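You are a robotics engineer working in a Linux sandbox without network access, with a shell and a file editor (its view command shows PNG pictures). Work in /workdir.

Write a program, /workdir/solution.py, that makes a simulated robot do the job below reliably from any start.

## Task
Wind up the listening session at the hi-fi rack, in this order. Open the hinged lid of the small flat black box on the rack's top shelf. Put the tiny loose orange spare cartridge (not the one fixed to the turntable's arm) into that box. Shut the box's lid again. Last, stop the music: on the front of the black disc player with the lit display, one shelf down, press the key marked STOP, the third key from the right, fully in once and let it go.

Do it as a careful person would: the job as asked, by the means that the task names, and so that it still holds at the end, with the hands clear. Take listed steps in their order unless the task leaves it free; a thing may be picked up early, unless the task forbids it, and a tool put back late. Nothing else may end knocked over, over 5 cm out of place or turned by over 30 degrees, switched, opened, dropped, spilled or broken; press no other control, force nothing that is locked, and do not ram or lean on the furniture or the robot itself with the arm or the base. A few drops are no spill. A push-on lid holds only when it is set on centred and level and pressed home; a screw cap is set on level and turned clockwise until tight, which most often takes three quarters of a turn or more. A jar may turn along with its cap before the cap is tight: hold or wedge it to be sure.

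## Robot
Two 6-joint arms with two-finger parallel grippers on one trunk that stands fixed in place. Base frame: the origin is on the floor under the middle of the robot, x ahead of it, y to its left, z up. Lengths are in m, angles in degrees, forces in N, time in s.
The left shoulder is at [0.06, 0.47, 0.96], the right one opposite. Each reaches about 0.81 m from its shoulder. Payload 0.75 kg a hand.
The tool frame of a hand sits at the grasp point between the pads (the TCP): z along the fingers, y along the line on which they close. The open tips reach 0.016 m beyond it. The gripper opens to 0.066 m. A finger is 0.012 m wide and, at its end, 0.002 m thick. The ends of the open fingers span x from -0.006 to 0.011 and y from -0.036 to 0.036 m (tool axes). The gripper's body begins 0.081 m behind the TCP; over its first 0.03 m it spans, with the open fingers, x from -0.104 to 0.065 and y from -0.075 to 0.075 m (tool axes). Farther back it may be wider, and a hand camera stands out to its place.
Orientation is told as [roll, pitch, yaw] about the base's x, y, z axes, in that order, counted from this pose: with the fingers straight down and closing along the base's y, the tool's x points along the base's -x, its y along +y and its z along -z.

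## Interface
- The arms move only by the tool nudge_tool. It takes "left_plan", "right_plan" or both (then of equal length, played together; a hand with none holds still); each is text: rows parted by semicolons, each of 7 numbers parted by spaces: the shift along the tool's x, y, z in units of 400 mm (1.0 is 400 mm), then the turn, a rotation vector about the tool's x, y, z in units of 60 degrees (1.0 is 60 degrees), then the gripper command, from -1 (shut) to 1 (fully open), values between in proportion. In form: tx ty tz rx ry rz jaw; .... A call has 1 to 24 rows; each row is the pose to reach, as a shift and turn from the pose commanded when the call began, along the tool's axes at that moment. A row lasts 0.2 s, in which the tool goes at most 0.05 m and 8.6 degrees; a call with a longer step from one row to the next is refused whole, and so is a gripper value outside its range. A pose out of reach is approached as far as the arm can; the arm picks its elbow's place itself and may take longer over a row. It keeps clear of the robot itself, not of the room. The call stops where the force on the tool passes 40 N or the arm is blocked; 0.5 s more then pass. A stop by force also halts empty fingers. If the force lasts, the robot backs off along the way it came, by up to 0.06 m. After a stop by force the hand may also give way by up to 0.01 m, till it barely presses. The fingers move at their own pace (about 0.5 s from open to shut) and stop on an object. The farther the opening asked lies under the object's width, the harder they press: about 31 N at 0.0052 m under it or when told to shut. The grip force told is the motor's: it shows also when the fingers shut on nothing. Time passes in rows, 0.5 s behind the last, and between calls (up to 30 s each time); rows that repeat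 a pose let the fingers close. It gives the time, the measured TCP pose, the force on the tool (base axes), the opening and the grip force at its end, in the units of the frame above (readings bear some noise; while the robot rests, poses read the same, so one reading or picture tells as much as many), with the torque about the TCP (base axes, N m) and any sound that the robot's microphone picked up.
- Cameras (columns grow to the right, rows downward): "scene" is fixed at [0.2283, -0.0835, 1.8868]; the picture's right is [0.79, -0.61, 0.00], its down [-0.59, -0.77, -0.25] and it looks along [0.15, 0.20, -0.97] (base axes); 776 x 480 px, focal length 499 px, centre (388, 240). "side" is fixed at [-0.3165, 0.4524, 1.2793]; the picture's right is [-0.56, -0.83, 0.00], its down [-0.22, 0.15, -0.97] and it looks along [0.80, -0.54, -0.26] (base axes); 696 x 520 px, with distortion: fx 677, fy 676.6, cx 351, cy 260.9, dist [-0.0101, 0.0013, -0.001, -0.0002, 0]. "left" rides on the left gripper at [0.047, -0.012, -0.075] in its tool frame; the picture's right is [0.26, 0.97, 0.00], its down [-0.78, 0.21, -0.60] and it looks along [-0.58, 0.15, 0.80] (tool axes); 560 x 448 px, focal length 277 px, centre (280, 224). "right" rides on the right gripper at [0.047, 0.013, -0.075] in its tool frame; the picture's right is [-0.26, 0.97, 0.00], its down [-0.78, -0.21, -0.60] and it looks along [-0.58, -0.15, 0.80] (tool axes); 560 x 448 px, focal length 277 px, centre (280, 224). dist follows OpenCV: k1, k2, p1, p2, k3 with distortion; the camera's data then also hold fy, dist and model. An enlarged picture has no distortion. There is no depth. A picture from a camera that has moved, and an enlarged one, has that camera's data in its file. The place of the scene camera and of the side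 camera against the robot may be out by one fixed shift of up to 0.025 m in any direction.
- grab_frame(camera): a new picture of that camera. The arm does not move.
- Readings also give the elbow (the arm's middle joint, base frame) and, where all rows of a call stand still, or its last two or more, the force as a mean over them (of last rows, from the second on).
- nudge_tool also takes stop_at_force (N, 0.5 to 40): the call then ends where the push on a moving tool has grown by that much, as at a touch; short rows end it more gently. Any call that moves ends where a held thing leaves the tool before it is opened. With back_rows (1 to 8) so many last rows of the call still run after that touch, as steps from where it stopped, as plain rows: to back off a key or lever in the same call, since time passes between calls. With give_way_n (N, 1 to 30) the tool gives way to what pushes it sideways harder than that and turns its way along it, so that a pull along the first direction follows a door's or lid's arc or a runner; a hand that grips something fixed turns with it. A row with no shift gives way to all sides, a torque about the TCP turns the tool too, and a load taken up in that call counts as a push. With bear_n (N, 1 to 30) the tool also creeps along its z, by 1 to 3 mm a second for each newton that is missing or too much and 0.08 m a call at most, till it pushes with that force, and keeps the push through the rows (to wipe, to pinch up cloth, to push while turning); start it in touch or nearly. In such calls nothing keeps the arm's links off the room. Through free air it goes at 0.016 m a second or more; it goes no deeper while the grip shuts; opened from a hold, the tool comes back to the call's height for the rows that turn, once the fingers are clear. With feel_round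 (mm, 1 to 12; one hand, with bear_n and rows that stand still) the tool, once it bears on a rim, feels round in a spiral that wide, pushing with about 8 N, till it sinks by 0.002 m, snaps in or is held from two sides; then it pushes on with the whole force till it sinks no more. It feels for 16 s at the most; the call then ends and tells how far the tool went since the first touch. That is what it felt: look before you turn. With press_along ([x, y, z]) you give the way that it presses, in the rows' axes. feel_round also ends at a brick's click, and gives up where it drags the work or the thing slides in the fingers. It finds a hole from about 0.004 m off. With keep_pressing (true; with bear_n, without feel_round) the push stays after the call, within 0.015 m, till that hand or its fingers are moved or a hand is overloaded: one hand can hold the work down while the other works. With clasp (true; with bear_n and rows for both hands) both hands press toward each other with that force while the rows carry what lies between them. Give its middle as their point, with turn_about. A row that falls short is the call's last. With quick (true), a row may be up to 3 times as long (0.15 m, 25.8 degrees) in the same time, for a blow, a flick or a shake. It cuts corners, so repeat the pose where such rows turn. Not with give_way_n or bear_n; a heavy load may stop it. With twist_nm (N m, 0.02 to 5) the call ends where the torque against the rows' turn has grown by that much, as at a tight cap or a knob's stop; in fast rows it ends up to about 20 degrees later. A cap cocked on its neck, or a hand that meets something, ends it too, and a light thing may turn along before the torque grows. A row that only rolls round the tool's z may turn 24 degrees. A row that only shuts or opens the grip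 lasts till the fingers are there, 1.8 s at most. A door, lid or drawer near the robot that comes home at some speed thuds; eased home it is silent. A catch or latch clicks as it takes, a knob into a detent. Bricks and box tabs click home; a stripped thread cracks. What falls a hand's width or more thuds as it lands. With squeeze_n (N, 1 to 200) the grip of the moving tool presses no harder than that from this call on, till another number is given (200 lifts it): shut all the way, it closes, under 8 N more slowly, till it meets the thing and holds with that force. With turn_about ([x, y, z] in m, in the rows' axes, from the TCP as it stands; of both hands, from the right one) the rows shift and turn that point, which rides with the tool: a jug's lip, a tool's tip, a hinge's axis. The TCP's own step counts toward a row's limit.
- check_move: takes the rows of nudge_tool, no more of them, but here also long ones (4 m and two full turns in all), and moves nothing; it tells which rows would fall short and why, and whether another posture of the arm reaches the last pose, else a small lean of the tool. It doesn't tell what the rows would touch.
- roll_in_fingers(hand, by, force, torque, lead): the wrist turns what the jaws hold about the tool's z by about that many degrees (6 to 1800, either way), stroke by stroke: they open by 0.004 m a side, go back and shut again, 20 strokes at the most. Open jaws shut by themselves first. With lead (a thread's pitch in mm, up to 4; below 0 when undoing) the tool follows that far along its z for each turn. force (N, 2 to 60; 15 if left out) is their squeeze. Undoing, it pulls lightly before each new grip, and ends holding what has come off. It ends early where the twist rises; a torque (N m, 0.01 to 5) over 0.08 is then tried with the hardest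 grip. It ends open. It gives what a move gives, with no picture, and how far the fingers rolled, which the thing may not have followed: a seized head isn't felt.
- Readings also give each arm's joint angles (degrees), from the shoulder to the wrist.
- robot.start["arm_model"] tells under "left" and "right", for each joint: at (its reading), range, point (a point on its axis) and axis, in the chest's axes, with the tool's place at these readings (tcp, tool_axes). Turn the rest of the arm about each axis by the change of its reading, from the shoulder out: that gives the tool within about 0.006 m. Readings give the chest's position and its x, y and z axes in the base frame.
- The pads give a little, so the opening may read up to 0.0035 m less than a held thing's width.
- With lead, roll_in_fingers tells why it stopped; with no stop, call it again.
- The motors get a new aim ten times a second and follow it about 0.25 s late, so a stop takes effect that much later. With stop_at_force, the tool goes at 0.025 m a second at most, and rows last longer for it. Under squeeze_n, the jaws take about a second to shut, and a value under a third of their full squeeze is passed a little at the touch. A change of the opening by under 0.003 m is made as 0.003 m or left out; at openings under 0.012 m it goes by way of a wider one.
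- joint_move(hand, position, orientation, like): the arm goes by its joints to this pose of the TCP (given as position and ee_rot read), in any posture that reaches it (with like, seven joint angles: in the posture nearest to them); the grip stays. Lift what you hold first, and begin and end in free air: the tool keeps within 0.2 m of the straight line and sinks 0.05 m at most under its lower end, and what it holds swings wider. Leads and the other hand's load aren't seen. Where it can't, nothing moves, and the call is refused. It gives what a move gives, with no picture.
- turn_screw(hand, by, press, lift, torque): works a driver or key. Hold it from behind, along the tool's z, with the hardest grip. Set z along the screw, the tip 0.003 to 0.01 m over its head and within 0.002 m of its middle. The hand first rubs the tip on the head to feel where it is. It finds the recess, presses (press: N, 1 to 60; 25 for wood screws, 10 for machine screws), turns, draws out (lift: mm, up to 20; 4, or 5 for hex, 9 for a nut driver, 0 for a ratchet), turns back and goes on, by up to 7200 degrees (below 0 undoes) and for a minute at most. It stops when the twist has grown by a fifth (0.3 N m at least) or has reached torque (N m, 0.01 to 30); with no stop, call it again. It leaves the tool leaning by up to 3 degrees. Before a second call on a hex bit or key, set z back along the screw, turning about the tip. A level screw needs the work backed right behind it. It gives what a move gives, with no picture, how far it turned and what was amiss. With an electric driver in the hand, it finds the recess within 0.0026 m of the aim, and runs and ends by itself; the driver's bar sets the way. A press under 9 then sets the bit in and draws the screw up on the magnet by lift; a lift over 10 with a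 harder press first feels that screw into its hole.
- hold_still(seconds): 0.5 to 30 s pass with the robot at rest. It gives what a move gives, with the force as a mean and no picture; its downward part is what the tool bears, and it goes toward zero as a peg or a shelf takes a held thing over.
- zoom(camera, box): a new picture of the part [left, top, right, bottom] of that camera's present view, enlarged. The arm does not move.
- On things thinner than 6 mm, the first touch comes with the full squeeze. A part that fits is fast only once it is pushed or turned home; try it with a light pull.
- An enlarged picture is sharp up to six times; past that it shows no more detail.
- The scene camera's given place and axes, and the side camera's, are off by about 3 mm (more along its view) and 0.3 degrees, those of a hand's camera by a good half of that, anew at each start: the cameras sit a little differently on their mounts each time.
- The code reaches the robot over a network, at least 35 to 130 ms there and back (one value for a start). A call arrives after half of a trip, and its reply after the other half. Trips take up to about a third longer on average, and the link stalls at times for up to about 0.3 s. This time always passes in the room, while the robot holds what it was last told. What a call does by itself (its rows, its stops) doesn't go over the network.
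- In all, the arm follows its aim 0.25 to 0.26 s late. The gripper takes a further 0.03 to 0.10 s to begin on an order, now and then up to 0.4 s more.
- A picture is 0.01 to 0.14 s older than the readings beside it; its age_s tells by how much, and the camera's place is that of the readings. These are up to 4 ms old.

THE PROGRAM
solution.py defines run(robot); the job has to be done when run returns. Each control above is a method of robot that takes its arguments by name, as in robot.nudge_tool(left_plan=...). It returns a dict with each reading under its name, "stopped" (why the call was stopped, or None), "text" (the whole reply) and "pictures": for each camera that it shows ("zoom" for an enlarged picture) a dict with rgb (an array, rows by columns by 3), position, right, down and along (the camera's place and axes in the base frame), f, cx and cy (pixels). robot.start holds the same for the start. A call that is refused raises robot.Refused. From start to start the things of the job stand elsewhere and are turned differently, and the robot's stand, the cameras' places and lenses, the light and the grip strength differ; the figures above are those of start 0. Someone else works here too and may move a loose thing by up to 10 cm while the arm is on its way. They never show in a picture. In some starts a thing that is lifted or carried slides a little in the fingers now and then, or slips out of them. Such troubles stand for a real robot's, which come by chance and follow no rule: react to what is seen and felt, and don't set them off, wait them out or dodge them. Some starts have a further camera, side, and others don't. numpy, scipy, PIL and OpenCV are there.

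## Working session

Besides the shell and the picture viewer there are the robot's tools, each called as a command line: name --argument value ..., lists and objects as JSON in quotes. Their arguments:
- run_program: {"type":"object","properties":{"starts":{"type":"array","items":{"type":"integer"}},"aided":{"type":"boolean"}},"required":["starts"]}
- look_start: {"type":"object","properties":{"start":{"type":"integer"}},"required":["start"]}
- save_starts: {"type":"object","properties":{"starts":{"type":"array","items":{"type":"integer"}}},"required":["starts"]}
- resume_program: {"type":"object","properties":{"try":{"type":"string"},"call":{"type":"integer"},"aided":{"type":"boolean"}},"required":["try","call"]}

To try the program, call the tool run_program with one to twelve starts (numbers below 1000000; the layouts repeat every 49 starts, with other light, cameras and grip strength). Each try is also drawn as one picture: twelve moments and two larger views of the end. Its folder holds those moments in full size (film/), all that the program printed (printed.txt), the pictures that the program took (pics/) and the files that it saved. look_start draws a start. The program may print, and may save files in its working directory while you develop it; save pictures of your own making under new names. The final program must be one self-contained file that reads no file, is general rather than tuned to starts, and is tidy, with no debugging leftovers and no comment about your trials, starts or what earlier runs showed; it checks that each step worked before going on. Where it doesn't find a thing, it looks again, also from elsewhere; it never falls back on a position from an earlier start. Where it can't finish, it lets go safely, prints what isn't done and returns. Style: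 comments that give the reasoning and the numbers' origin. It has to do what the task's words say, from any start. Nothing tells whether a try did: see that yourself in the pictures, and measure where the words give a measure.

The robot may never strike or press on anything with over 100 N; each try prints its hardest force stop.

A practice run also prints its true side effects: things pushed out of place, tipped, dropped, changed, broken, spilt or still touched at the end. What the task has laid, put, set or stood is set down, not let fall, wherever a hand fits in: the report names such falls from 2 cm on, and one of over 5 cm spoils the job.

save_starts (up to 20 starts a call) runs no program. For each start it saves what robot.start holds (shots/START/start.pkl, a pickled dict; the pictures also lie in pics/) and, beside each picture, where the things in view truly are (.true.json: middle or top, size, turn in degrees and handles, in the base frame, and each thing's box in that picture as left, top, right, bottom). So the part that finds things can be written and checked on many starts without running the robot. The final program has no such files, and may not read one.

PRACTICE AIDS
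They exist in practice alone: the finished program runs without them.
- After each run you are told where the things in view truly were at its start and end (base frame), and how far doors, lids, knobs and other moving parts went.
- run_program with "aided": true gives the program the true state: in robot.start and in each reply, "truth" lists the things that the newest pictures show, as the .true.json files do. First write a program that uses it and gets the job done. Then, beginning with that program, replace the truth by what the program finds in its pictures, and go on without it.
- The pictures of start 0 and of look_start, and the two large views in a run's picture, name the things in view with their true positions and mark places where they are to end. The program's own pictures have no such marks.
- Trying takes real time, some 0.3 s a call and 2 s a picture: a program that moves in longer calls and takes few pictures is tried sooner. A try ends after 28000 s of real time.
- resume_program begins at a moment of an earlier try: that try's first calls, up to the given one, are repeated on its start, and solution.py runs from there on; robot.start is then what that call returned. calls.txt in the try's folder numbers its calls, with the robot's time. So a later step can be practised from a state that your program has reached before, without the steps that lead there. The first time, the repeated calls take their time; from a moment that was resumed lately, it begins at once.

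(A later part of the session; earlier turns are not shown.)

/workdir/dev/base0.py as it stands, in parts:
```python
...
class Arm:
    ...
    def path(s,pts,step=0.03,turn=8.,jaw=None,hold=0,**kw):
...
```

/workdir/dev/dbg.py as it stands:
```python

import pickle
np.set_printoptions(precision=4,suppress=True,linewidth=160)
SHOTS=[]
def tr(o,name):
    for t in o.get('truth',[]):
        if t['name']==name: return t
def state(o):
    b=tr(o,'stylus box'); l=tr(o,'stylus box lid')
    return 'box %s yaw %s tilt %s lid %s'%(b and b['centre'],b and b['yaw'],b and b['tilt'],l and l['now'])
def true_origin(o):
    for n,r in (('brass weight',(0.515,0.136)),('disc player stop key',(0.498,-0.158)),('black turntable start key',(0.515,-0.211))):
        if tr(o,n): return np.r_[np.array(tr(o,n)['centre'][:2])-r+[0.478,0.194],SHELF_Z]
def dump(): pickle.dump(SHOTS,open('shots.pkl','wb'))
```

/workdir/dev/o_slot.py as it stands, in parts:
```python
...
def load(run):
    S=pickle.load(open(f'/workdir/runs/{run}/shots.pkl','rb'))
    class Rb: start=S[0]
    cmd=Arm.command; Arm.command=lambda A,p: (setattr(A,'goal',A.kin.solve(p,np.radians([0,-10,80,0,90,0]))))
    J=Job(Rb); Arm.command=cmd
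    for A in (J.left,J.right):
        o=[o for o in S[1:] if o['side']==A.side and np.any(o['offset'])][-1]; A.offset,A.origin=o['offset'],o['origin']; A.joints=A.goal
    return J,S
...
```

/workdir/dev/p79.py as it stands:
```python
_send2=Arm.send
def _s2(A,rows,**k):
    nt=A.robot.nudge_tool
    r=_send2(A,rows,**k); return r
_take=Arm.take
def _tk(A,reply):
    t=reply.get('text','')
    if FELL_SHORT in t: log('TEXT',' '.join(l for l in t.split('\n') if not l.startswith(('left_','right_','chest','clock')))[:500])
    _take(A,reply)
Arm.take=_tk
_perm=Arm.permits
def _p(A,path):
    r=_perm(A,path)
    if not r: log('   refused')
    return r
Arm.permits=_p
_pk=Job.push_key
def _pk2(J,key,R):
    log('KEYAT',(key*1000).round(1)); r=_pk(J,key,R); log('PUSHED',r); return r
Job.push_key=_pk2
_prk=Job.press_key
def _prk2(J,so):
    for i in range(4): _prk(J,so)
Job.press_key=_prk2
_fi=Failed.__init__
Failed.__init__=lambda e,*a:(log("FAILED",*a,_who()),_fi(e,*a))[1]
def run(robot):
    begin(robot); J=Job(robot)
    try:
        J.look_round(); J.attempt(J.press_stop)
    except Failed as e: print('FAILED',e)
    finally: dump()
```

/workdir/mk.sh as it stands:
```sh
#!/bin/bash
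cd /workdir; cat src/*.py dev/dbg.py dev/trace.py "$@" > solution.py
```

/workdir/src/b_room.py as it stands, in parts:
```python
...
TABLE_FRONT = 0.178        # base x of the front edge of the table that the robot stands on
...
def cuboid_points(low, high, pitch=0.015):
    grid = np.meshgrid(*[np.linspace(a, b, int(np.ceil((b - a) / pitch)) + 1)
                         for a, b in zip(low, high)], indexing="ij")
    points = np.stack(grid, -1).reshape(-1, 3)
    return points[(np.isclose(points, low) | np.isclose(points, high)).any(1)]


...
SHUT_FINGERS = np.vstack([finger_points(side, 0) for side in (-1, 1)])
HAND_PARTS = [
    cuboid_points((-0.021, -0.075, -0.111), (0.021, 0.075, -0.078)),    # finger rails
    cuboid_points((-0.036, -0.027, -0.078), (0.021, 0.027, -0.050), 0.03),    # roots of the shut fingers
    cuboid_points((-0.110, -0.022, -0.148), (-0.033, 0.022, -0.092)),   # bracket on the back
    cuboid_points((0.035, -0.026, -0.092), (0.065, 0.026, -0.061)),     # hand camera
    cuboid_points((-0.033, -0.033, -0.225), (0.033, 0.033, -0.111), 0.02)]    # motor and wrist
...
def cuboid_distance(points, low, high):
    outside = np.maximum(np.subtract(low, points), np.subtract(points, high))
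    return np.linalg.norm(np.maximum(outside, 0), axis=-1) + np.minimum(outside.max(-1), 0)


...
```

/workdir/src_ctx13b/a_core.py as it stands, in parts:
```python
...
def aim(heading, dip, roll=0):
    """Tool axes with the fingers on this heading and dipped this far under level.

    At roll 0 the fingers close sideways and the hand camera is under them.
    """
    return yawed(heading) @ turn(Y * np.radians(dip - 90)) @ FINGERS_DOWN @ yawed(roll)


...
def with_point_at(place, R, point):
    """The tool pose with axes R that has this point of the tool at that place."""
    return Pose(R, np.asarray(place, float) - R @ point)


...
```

```bash
cd /workdir; python3 - <<'E'
import sys,re; sys.path.insert(0,'/workdir/dev')
from o_slot import *
B=pickle.load(open('runs/088_start39/bound.pkl','rb')); rails=np.array([0,0,-0.095])
H=np.vstack([cuboid_points(p.min(0),p.max(0),0.003) for p in HAND_PARTS]+[SHUT_FINGERS])
def mine(z,dip,th):
    for x in np.arange(0.32,0.199,-0.001):
        P=with_point_at([x,-0.146,z],aim(0,dip,-90+th),rails)
        if cuboid_distance(P@H,(-1,-.6,.772),(TABLE_FRONT,.6,.836)).min()<0: return x+0.001
    return 0.2
for th in (0,-15,-25,-35,-45,15,25,35,45):
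    s='%4d'%th
    for dip in (75,85,95,105):
        s+=' | d%d'%dip
        for z in (0.86,0.85,0.84,0.83,0.815):
            t=B[th,dip,z]; m=re.search(r'\(row (\d): (.*?); short by ([\d.]+)',t)
            s+=' '+('200' if not m else '%d'%(200+float(m.group(3))*1000)+('' if m.group(1)=='3' and 'body' in m.group(2) else '?'))
            if th in(0,-25,25): s+='(%d)'%round(mine(z,dip,th)*1000)
    print(s)
E
```

```text
   0 | d75 247(250) 250(252) 249(254) 249(255) 249(255) | d85 248(203) 251(253) 250(253) 251(254) 251(255) | d95 205(209) 230(213) 252(255) 252(255) 252(255) | d105 213(216) 213(216) 235(226) 253(255) 253(255)
 -15 | d75 248 252 253 253 253 | d85 250 252 254 254 254 | d95 211 238 255 255 255 | d105 219 219 239 256 256
 -25 | d75 246(251) 250(254) 253(257) 253(257) 253(257) | d85 249(216) 250(254) 254(255) 254(256) 254(256) | d95 216(222) 245(222) 256(257) 256(257) 256(257) | d105 222(229) 222(229) 244(229) 257(257) 257(257)
 -35 | d75 245 252 259 265 265 | d85 248 248 253 257 262 | d95 219 251 253 253 256 | d105 226 226 239 254 254
 -45 | d75 239 266 271 275 275 | d85 242 244 263 268 274 | d95 220 245 246 246 267 | d105 226 226 241 247 250
  15 | d75 250 252 251 251 251 | d85 252 253 252 253 253 | d95 214 250 256 256 256 | d105 219 219 232 255 255
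  25 | d75 247(251) 251(254) 250(257) 250(257) 250(257) | d85 250(228) 251(254) 251(255) 251(256) 251(256) | d95 217(232) 249(232) 253(257) 253(257) 253(257) | d105 224(223) 224(237) 238(237) 256(257) 256(257)
  35 | d75 244 246 246 246 246 | d85 246 247 246 247 247 | d95 219 246 250 250 250 | d105 226 227 238 251 251
  45 | d75 235 238 239 239 239 | d85 237 239 239 240 240 | d95 219 241 244 244 244 | d105 226 227 238 246 246
```

```bash
cd /workdir; sed -i 's/for i in range(4): _prk/for i in range(1): _prk/' dev/p79.py; cat > th.sh <<'E'
#!/bin/bash
# th.sh RUN : the way through the slot
grep -E 'CAL right|thread|refused|back_out|FAILED|PUSHED|SHIFT' /workdir/runs/$1/trace.txt | sed -E 's/\| box.*lid -?0.0//; s/(left|right) joints allow.*//; s/\| c [-0-9 ]*y[-0-9]* t[0-9]+//; s/stopped in row [0-9]+ \(right hand\)://; s/stops so far.*//; s/the right (.*) leant on something, up to/LEAN \1/; s/:[0-9]+ +r / /; s/  +/ /g; s/ g0//' | awk '/refused/{r++;next} {split($0,w," "); z=w[7]+0; if($1!="thread"||z<-120||/STOP|LEAN/) print (r?"r"r:"  "),$0; r=0}' | cut -c1-140
E
chmod +x th.sh; ./mk.sh dev/p79.py
```

```text
(no output)
```

run_program --starts '[39,33,88,82]' --aided true

```text
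start 39: the program ran to its end; ended at 161 s after 168 calls; force stops 5, the hardest at 58 N; side effects: none; picture: runs/089_start39/film.png
truly, at the start (base frame, m): stylus box lid middle [0.329, 0.215, 0.916], turned to -0.0 degrees (shut 0.0, open 105.0); spare cartridge middle [0.307, -0.13, 0.893], turned -90.0 degrees; stylus box middle [0.33, 0.215, 0.899], turned -81.0 degrees; disc player stop key middle [0.348, -0.208, 0.701], slid to -0.0 (shut 0.0, open 0.002); brass weight middle [0.365, 0.086, 0.986], turned -90.0 degrees; black turntable start key middle [0.365, -0.261, 0.98], slid to -0.0 (shut 0.0, open 0.002); black turntable speed key middle [0.365, -0.221, 0.98], slid to -0.0 (shut 0.0, open 0.002); black turntable cue lever middle [0.582, -0.276, 0.985], turned to -0.0 degrees (shut 0.0, open 50.0); record middle [0.54, -0.046, 0.995], turned -90.0 degrees; black turntable platter middle [0.54, -0.046, 0.981], turned to -0.0 degrees (shut 0.0, open 360.0); turntable lid middle [0.521, -0.096, 1.028], turned to -0.0 degrees (shut 0.0, open 75.0); fir cone middle [0.401, -0.828, 0.967], turned -96.0 degrees; black turntable arm tube middle [0.636, -0.246, 1.022], turned to -0.1 degrees (shut 0.0, open 14.0); black turntable tonearm middle [0.643, -0.246, 1.016], turned to -0.0 degrees (shut 0.0, open 51.0)
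truly, at the end (base frame, m): stylus box lid middle [0.329, 0.215, 0.916], turned to -0.0 degrees (shut 0.0, open 105.0); spare cartridge middle [0.307, -0.13, 0.893], turned -90.0 degrees; stylus box middle [0.33, 0.215, 0.899], turned -81.0 degrees; disc player stop key middle [0.348, -0.208, 0.701], slid to -0.0 (shut 0.0, open 0.002); disc player play key middle [0.348, -0.13, 0.701], slid to -0.0 (shut 0.0, open 0.002); disc player open key middle [0.348, -0.08, 0.701], slid to -0.0 (shut 0.0, open 0.002); disc player pause key middle [0.348, -0.17, 0.701], slid to -0.0 (shut 0.0, open 0.002); fir cone middle [0.39, -0.015, 0.791], turned -86.0 degrees; fir cone middle [0.4, -0.19, 0.789], turned -88.0 degrees; fir cone middle [0.445, -0.088, 0.79], turned -93.0 degrees; disc player power key middle [0.348, 0.085, 0.675], slid to -0.0 (shut 0.0, open 0.002); disc tray middle [0.441, 0.025, 0.726], slid to 0.0 (shut 0.0, open 0.15); black turntable speed key middle [0.365, -0.221, 0.98], slid to -0.0 (shut 0.0, open 0.002); black turntable start key middle [0.365, -0.261, 0.98], slid to -0.0 (shut 0.0, open 0.002); disc player middle [0.525, -0.1, 0.698], turned -90.0 degrees; brass weight middle [0.365, 0.086, 0.986], turned -90.0 degrees
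truly, parts that move: stylus box lid turns from 0 (shut) to 105 (open) degrees: -0 at the start, -0 to -0 on the way, -0 at the end; disc player stop key slides from 0 (shut) to 2 (open) mm: -0 at the start, -0 to -0 on the way, -0 at the end; black turntable start key slides from 0 (shut) to 2 (open) mm: -0 at the start, -0 to -0 on the way, -0 at the end; black turntable speed key slides from 0 (shut) to 2 (open) mm: -0 at the start, -0 to -0 on the way, -0 at the end; black turntable cue lever turns from 0 (shut) to 50 (open) degrees: -0 at the start, -0 to -0 on the way, -0 at the end; black turntable platter turns from 0 (shut) to 360 (open) degrees: -0 at the start, -0 to -0 on the way, -0 at the end; turntable lid turns from 0 (shut) to 75 (open) degrees: -0 at the start, -0 to -0 on the way, -0 at the end; black turntable arm tube turns from 0 (shut) to 14 (open) degrees: -0.1 at the start, -0.1 to -0.1 on the way, -0.1 at the end
FAILED the right arm is blocked

start 33: the program ran to its end; ended at 164 s after 133 calls; force stops 0; side effects: none; picture: runs/089_start33/film.png
truly, at the start (base frame, m): stylus box lid middle [0.361, 0.214, 0.916], turned to -0.0 degrees (shut 0.0, open 105.0); spare cartridge middle [0.302, -0.155, 0.893], turned -165.0 degrees; stylus box middle [0.36, 0.214, 0.899], turned 89.0 degrees; brass weight middle [0.365, 0.086, 0.986], turned -90.0 degrees; black turntable start key middle [0.365, -0.261, 0.98], slid to -0.0 (shut 0.0, open 0.002); black turntable speed key middle [0.365, -0.221, 0.98], slid to -0.0 (shut 0.0, open 0.002); black turntable cue lever middle [0.582, -0.276, 0.985], turned to -0.0 degrees (shut 0.0, open 50.0); fir cone middle [0.401, -0.828, 0.967], turned -96.0 degrees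; black turntable arm tube middle [0.636, -0.246, 1.022], turned to -0.1 degrees (shut 0.0, open 14.0); record middle [0.54, -0.046, 0.995], turned -90.0 degrees; black turntable tonearm middle [0.643, -0.246, 1.016], turned to -0.0 degrees (shut 0.0, open 51.0); black turntable platter middle [0.54, -0.046, 0.981], turned to -0.0 degrees (shut 0.0, open 360.0)
truly, at the end (base frame, m): stylus box lid middle [0.361, 0.214, 0.916], turned to -0.0 degrees (shut 0.0, open 105.0); spare cartridge middle [0.302, -0.155, 0.893], turned -165.0 degrees; stylus box middle [0.36, 0.214, 0.899], turned 89.0 degrees; disc player open key middle [0.348, -0.08, 0.701], slid to -0.0 (shut 0.0, open 0.002); disc player play key middle [0.348, -0.13, 0.701], slid to -0.0 (shut 0.0, open 0.002); disc player pause key middle [0.348, -0.17, 0.701], slid to -0.0 (shut 0.0, open 0.002); fir cone middle [0.39, -0.015, 0.791], turned -86.0 degrees; fir cone middle [0.4, -0.19, 0.789], turned -88.0 degrees; fir cone middle [0.445, -0.088, 0.79], turned -93.0 degrees; disc player power key middle [0.348, 0.085, 0.675], slid to -0.0 (shut 0.0, open 0.002); disc tray middle [0.441, 0.025, 0.726], slid to 0.0 (shut 0.0, open 0.15); disc player middle [0.525, -0.1, 0.698], turned -90.0 degrees; black turntable speed key middle [0.365, -0.221, 0.98], slid to -0.0 (shut 0.0, open 0.002); black turntable start key middle [0.365, -0.261, 0.98], slid to -0.0 (shut 0.0, open 0.002); black turntable middle [0.527, -0.096, 0.952], turned -90.0 degrees; brass weight middle [0.365, 0.086, 0.986], turned -90.0 degrees
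truly, parts that move: stylus box lid turns from 0 (shut) to 105 (open) degrees: -0 at the start, -0 to -0 on the way, -0 at the end; black turntable start key slides from 0 (shut) to 2 (open) mm: -0 at the start, -0 to -0 on the way, -0 at the end; black turntable speed key slides from 0 (shut) to 2 (open) mm: -0 at the start, -0 to -0 on the way, -0 at the end; black turntable cue lever turns from 0 (shut) to 50 (open) degrees: -0 at the start, -0 to -0 on the way, -0 at the end; black turntable arm tube turns from 0 (shut) to 14 (open) degrees: -0.1 at the start, -0.1 to -0.1 on the way, -0.1 at the end; black turntable tonearm turns from 0 (shut) to 51 (open) degrees: -0 at the start, -0 to -0 on the way, -0 at the end; black turntable platter turns from 0 (shut) to 360 (open) degrees: -0 at the start, -0 to -0 on the way, -0 at the end; turntable lid turns from 0 (shut) to 75 (open) degrees: -0 at the start, -0 to -0 on the way, -0 at the end

start 88: the program ran to its end; ended at 172 s after 150 calls; force stops 1, the hardest at 56 N; side effects: none; picture: runs/089_start88/film.png
truly, at the start (base frame, m): stylus box lid middle [0.329, 0.215, 0.916], turned to -0.0 degrees (shut 0.0, open 105.0); spare cartridge middle [0.307, -0.13, 0.893], turned -90.0 degrees; stylus box middle [0.33, 0.215, 0.899], turned -81.0 degrees; disc player stop key middle [0.348, -0.208, 0.701], slid to -0.0 (shut 0.0, open 0.002); brass weight middle [0.365, 0.086, 0.986], turned -90.0 degrees; black turntable start key middle [0.365, -0.261, 0.98], slid to -0.0 (shut 0.0, open 0.002); black turntable speed key middle [0.365, -0.221, 0.98], slid to -0.0 (shut 0.0, open 0.002); black turntable cue lever middle [0.582, -0.276, 0.985], turned to -0.0 degrees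 (shut 0.0, open 50.0); record middle [0.54, -0.046, 0.995], turned -90.0 degrees; black turntable platter middle [0.54, -0.046, 0.981], turned to -0.0 degrees (shut 0.0, open 360.0); turntable lid middle [0.521, -0.096, 1.028], turned to -0.0 degrees (shut 0.0, open 75.0); fir cone middle [0.401, -0.828, 0.967], turned -96.0 degrees; black turntable arm tube middle [0.636, -0.246, 1.022], turned to -0.1 degrees (shut 0.0, open 14.0); fir cone middle [0.39, -0.015, 0.791], turned -86.0 degrees; black turntable tonearm middle [0.643, -0.246, 1.016], turned to -0.0 degrees (shut 0.0, open 51.0)
truly, at the end (base frame, m): stylus box lid middle [0.329, 0.215, 0.916], turned to -0.0 degrees (shut 0.0, open 105.0); spare cartridge middle [0.307, -0.13, 0.893], turned -90.0 degrees; stylus box middle [0.33, 0.215, 0.899], turned -81.0 degrees; disc player stop key middle [0.348, -0.208, 0.701], slid to -0.0 (shut 0.0, open 0.002); disc player open key middle [0.348, -0.08, 0.701], slid to -0.0 (shut 0.0, open 0.002); disc player play key middle [0.348, -0.13, 0.701], slid to -0.0 (shut 0.0, open 0.002); disc player pause key middle [0.348, -0.17, 0.701], slid to -0.0 (shut 0.0, open 0.002); fir cone middle [0.39, -0.015, 0.791], turned -86.0 degrees; fir cone middle [0.4, -0.19, 0.789], turned -88.0 degrees; disc player back key middle [0.348, -0.248, 0.701], slid to -0.0 (shut 0.0, open 0.002); disc player power key middle [0.348, 0.085, 0.675], slid to -0.0 (shut 0.0, open 0.002); disc tray middle [0.441, 0.025, 0.726], slid to 0.0 (shut 0.0, open 0.15); disc player next key middle [0.348, -0.284, 0.701], slid to -0.0 (shut 0.0, open 0.002); disc player middle [0.525, -0.1, 0.698], turned -90.0 degrees; red ornament middle [0.35, -0.349, 0.649], turned -90.0 degrees;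 black turntable speed key middle [0.365, -0.221, 0.98], slid to -0.0 (shut 0.0, open 0.002)
truly, parts that move: stylus box lid turns from 0 (shut) to 105 (open) degrees: -0 at the start, -0 to -0 on the way, -0 at the end; disc player stop key slides from 0 (shut) to 2 (open) mm: -0 at the start, -0 to 2 on the way, -0 at the end; black turntable start key slides from 0 (shut) to 2 (open) mm: -0 at the start, -0 to -0 on the way, -0 at the end; black turntable speed key slides from 0 (shut) to 2 (open) mm: -0 at the start, -0 to -0 on the way, -0 at the end; black turntable cue lever turns from 0 (shut) to 50 (open) degrees: -0 at the start, -0 to -0 on the way, -0 at the end; black turntable platter turns from 0 (shut) to 360 (open) degrees: -0 at the start, -0 to -0 on the way, -0 at the end; turntable lid turns from 0 (shut) to 75 (open) degrees: -0 at the start, -0 to -0 on the way, -0 at the end; black turntable arm tube turns from 0 (shut) to 14 (open) degrees: -0.1 at the start, -0.1 to -0.1 on the way, -0.1 at the end

start 82: the program ran to its end; ended at 157 s after 134 calls; force stops 0; side effects: none; picture: runs/089_start82/film.png
truly, at the start (base frame, m): stylus box lid middle [0.361, 0.214, 0.916], turned to -0.0 degrees (shut 0.0, open 105.0); spare cartridge middle [0.302, -0.155, 0.893], turned -165.0 degrees; stylus box middle [0.36, 0.214, 0.899], turned 89.0 degrees; disc player stop key middle [0.348, -0.208, 0.701], slid to -0.0 (shut 0.0, open 0.002); brass weight middle [0.365, 0.086, 0.986], turned -90.0 degrees; black turntable start key middle [0.365, -0.261, 0.98], slid to -0.0 (shut 0.0, open 0.002); black turntable speed key middle [0.365, -0.221, 0.98], slid to -0.0 (shut 0.0, open 0.002); record middle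 [0.54, -0.046, 0.995], turned -90.0 degrees; black turntable platter middle [0.54, -0.046, 0.981], turned to -0.0 degrees (shut 0.0, open 360.0); turntable lid middle [0.521, -0.096, 1.028], turned to -0.0 degrees (shut 0.0, open 75.0); black turntable cue lever middle [0.582, -0.276, 0.985], turned to -0.0 degrees (shut 0.0, open 50.0); fir cone middle [0.39, -0.015, 0.791], turned -86.0 degrees; black turntable middle [0.527, -0.096, 0.952], turned -90.0 degrees; fir cone middle [0.401, -0.828, 0.967], turned -96.0 degrees; black turntable arm tube middle [0.636, -0.246, 1.022], turned to -0.1 degrees (shut 0.0, open 14.0); black turntable tonearm middle [0.643, -0.246, 1.016], turned to -0.0 degrees (shut 0.0, open 51.0)
truly, at the end (base frame, m): stylus box lid middle [0.361, 0.214, 0.916], turned to -0.0 degrees (shut 0.0, open 105.0); spare cartridge middle [0.302, -0.155, 0.893], turned -165.0 degrees; stylus box middle [0.36, 0.214, 0.899], turned 89.0 degrees; disc player stop key middle [0.348, -0.208, 0.701], slid to -0.0 (shut 0.0, open 0.002); disc player open key middle [0.348, -0.08, 0.701], slid to -0.0 (shut 0.0, open 0.002); disc player play key middle [0.348, -0.13, 0.701], slid to -0.0 (shut 0.0, open 0.002); disc player pause key middle [0.348, -0.17, 0.701], slid to -0.0 (shut 0.0, open 0.002); fir cone middle [0.39, -0.015, 0.791], turned -86.0 degrees; fir cone middle [0.4, -0.19, 0.789], turned -88.0 degrees; disc player back key middle [0.348, -0.248, 0.701], slid to -0.0 (shut 0.0, open 0.002); disc player power key middle [0.348, 0.085, 0.675], slid to -0.0 (shut 0.0, open 0.002); disc tray middle [0.441, 0.025, 0.726], slid to 0.0 (shut 0.0, open 0.15); disc player next key middle [0.348, -0.284, 0.701], slid to -0.0 (shut 0.0, open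 0.002); disc player middle [0.525, -0.1, 0.698], turned -90.0 degrees; red ornament middle [0.35, -0.349, 0.649], turned -90.0 degrees; black turntable speed key middle [0.365, -0.221, 0.98], slid to -0.0 (shut 0.0, open 0.002)
truly, parts that move: stylus box lid turns from 0 (shut) to 105 (open) degrees: -0 at the start, -0 to -0 on the way, -0 at the end; disc player stop key slides from 0 (shut) to 2 (open) mm: -0 at the start, -0 to 2 on the way, -0 at the end; black turntable start key slides from 0 (shut) to 2 (open) mm: -0 at the start, -0 to -0 on the way, -0 at the end; black turntable speed key slides from 0 (shut) to 2 (open) mm: -0 at the start, -0 to -0 on the way, -0 at the end; black turntable platter turns from 0 (shut) to 360 (open) degrees: -0 at the start, -0 to -0 on the way, -0 at the end; turntable lid turns from 0 (shut) to 75 (open) degrees: -0 at the start, -0 to -0 on the way, -0 at the end; black turntable cue lever turns from 0 (shut) to 50 (open) degrees: -0 at the start, -0 to -0 on the way, -0 at the end; black turntable arm tube turns from 0 (shut) to 14 (open) degrees: -0.1 at the start, -0.1 to -0.1 on the way, -0.1 at the end
```

```bash
cd /workdir; for s in 39 33; do echo == $s; ./th.sh 089_start$s | head -64; done
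```

```text
== 39
   CAL right 6 [ 0.14 -0.08 -0.08 -0.91 -1.44 0.97] [ 5. -3.5 -1.5] 0.24862749928604766
   thread n4 t109 tip -116 -234 -122 h4 d84 f -4 -10 2 
   thread n4 t110 tip -121 -233 -128 h63 d89 f -2 -7 4 
   thread n4 t112 tip -130 -233 -135 h176 d84 f -5 -11 4 
   thread n4 t113 tip -138 -235 -140 h178 d79 f -4 -8 4 
   thread n4 t114 tip -140 -235 -140 h-179 d74 f -5 -10 4 
   thread n4 t116 tip -131 -234 -142 h179 d74 f -5 -10 4 
   thread n4 t117 tip -115 -235 -146 h178 d78 f -5 -10 4 
   thread n4 t119 tip -100 -234 -148 h176 d82 f -4 -3 4 
r6 thread n5 t121 tip -86 -229 -144 h155 d86 f -2 0 25 
r4 thread n4 t123 tip -80 -227 -138 h67 d88 f -1 -3 -1 STOP the force on the tool passed its limit 
   back_out n16 t125 tip -83 -228 -140 h105 d88 f -4 -7 0 STOP out of reach 
r7 thread n6 t128 tip -85 -228 -144 h158 d86 f -2 1 25 
r4 thread n4 t130 tip -80 -226 -139 h74 d87 f -1 -3 3 STOP out of reach 
   back_out n16 t132 tip -81 -227 -140 h105 d88 f -1 -6 0 STOP out of reach 
r8 thread n6 t134 tip -82 -225 -142 h115 d88 f -3 -1 33 
r4 thread n4 t136 tip -79 -225 -137 h55 d87 f 0 -1 0 STOP the force on the tool passed its limit 
   back_out n16 t138 tip -84 -225 -140 h97 d88 f -1 -2 0 STOP out of reach 
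r7 thread n6 t141 tip -84 -228 -144 h149 d86 f -2 1 23 
r4 thread n4 t143 tip -76 -223 -138 h56 d86 f -1 -2 0 STOP the force on the tool passed its limit 
   back_out n16 t145 tip -78 -223 -138 h70 d87 f 0 -1 -1 STOP out of reach 
   FAILED the hand doesn't get under the shelf press_stop:1390
   FAILED the right arm is blocked press_stop:1382
== 33
   CAL right 6 [-0.87 -0.02 -0.02 2.58 -0.8 -2. ] [ 7.5 5.5 -1. ] 0.1995779105707564
   thread n4 t112 tip -114 -237 -124 h3 d85 f -4 -9 2 
   thread n4 t113 tip -121 -237 -132 h99 d89 f -6 -11 3 
   thread n4 t115 tip -131 -236 -137 h173 d83 f -6 -10 3 
   thread n4 t116 tip -139 -237 -142 h178 d78 f -6 -13 4 
   thread n4 t118 tip -141 -237 -140 h179 d73 f -7 -13 3 
   thread n4 t119 tip -132 -237 -144 h179 d73 f -5 -11 4 
   thread n4 t121 tip -116 -237 -148 h178 d77 f 0 0 0 
r5 thread n5 t122 tip -102 -237 -151 h-179 d81 f -10 -13 6 LEAN wrist 13 N
r5 thread n4 t124 tip -83 -234 -153 h166 d87 f 1 4 7 LEAN wrist 14 N
r2 thread n4 t126 tip -73 -237 -163 h14 d87 f 1 2 4 LEAN wrist 17 N
   thread n4 t127 tip -65 -237 -170 h3 d83 f 2 4 4 
   thread n4 t129 tip -56 -236 -178 h2 d79 f 0 0 4 
   thread n4 t130 tip -43 -238 -181 h0 d73 f 2 1 5 
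   thread n4 t132 tip -34 -238 -186 h1 d70 f 1 2 5 
   thread n4 t133 tip -26 -237 -190 h1 d66 f 3 2 4 
   thread n4 t134 tip -17 -237 -194 h0 d62 f -2 -9 6 
   thread n5 t136 tip -4 -238 -189 h0 d55 f 0 1 4 
   thread n16 t140 tip -1 -352 -190 h0 d55 f 3 9 -12 
   PUSHED True
   back_out n31 t164 tip -48 -242 -180 h-2 d75 f -1 -2 -8 
```

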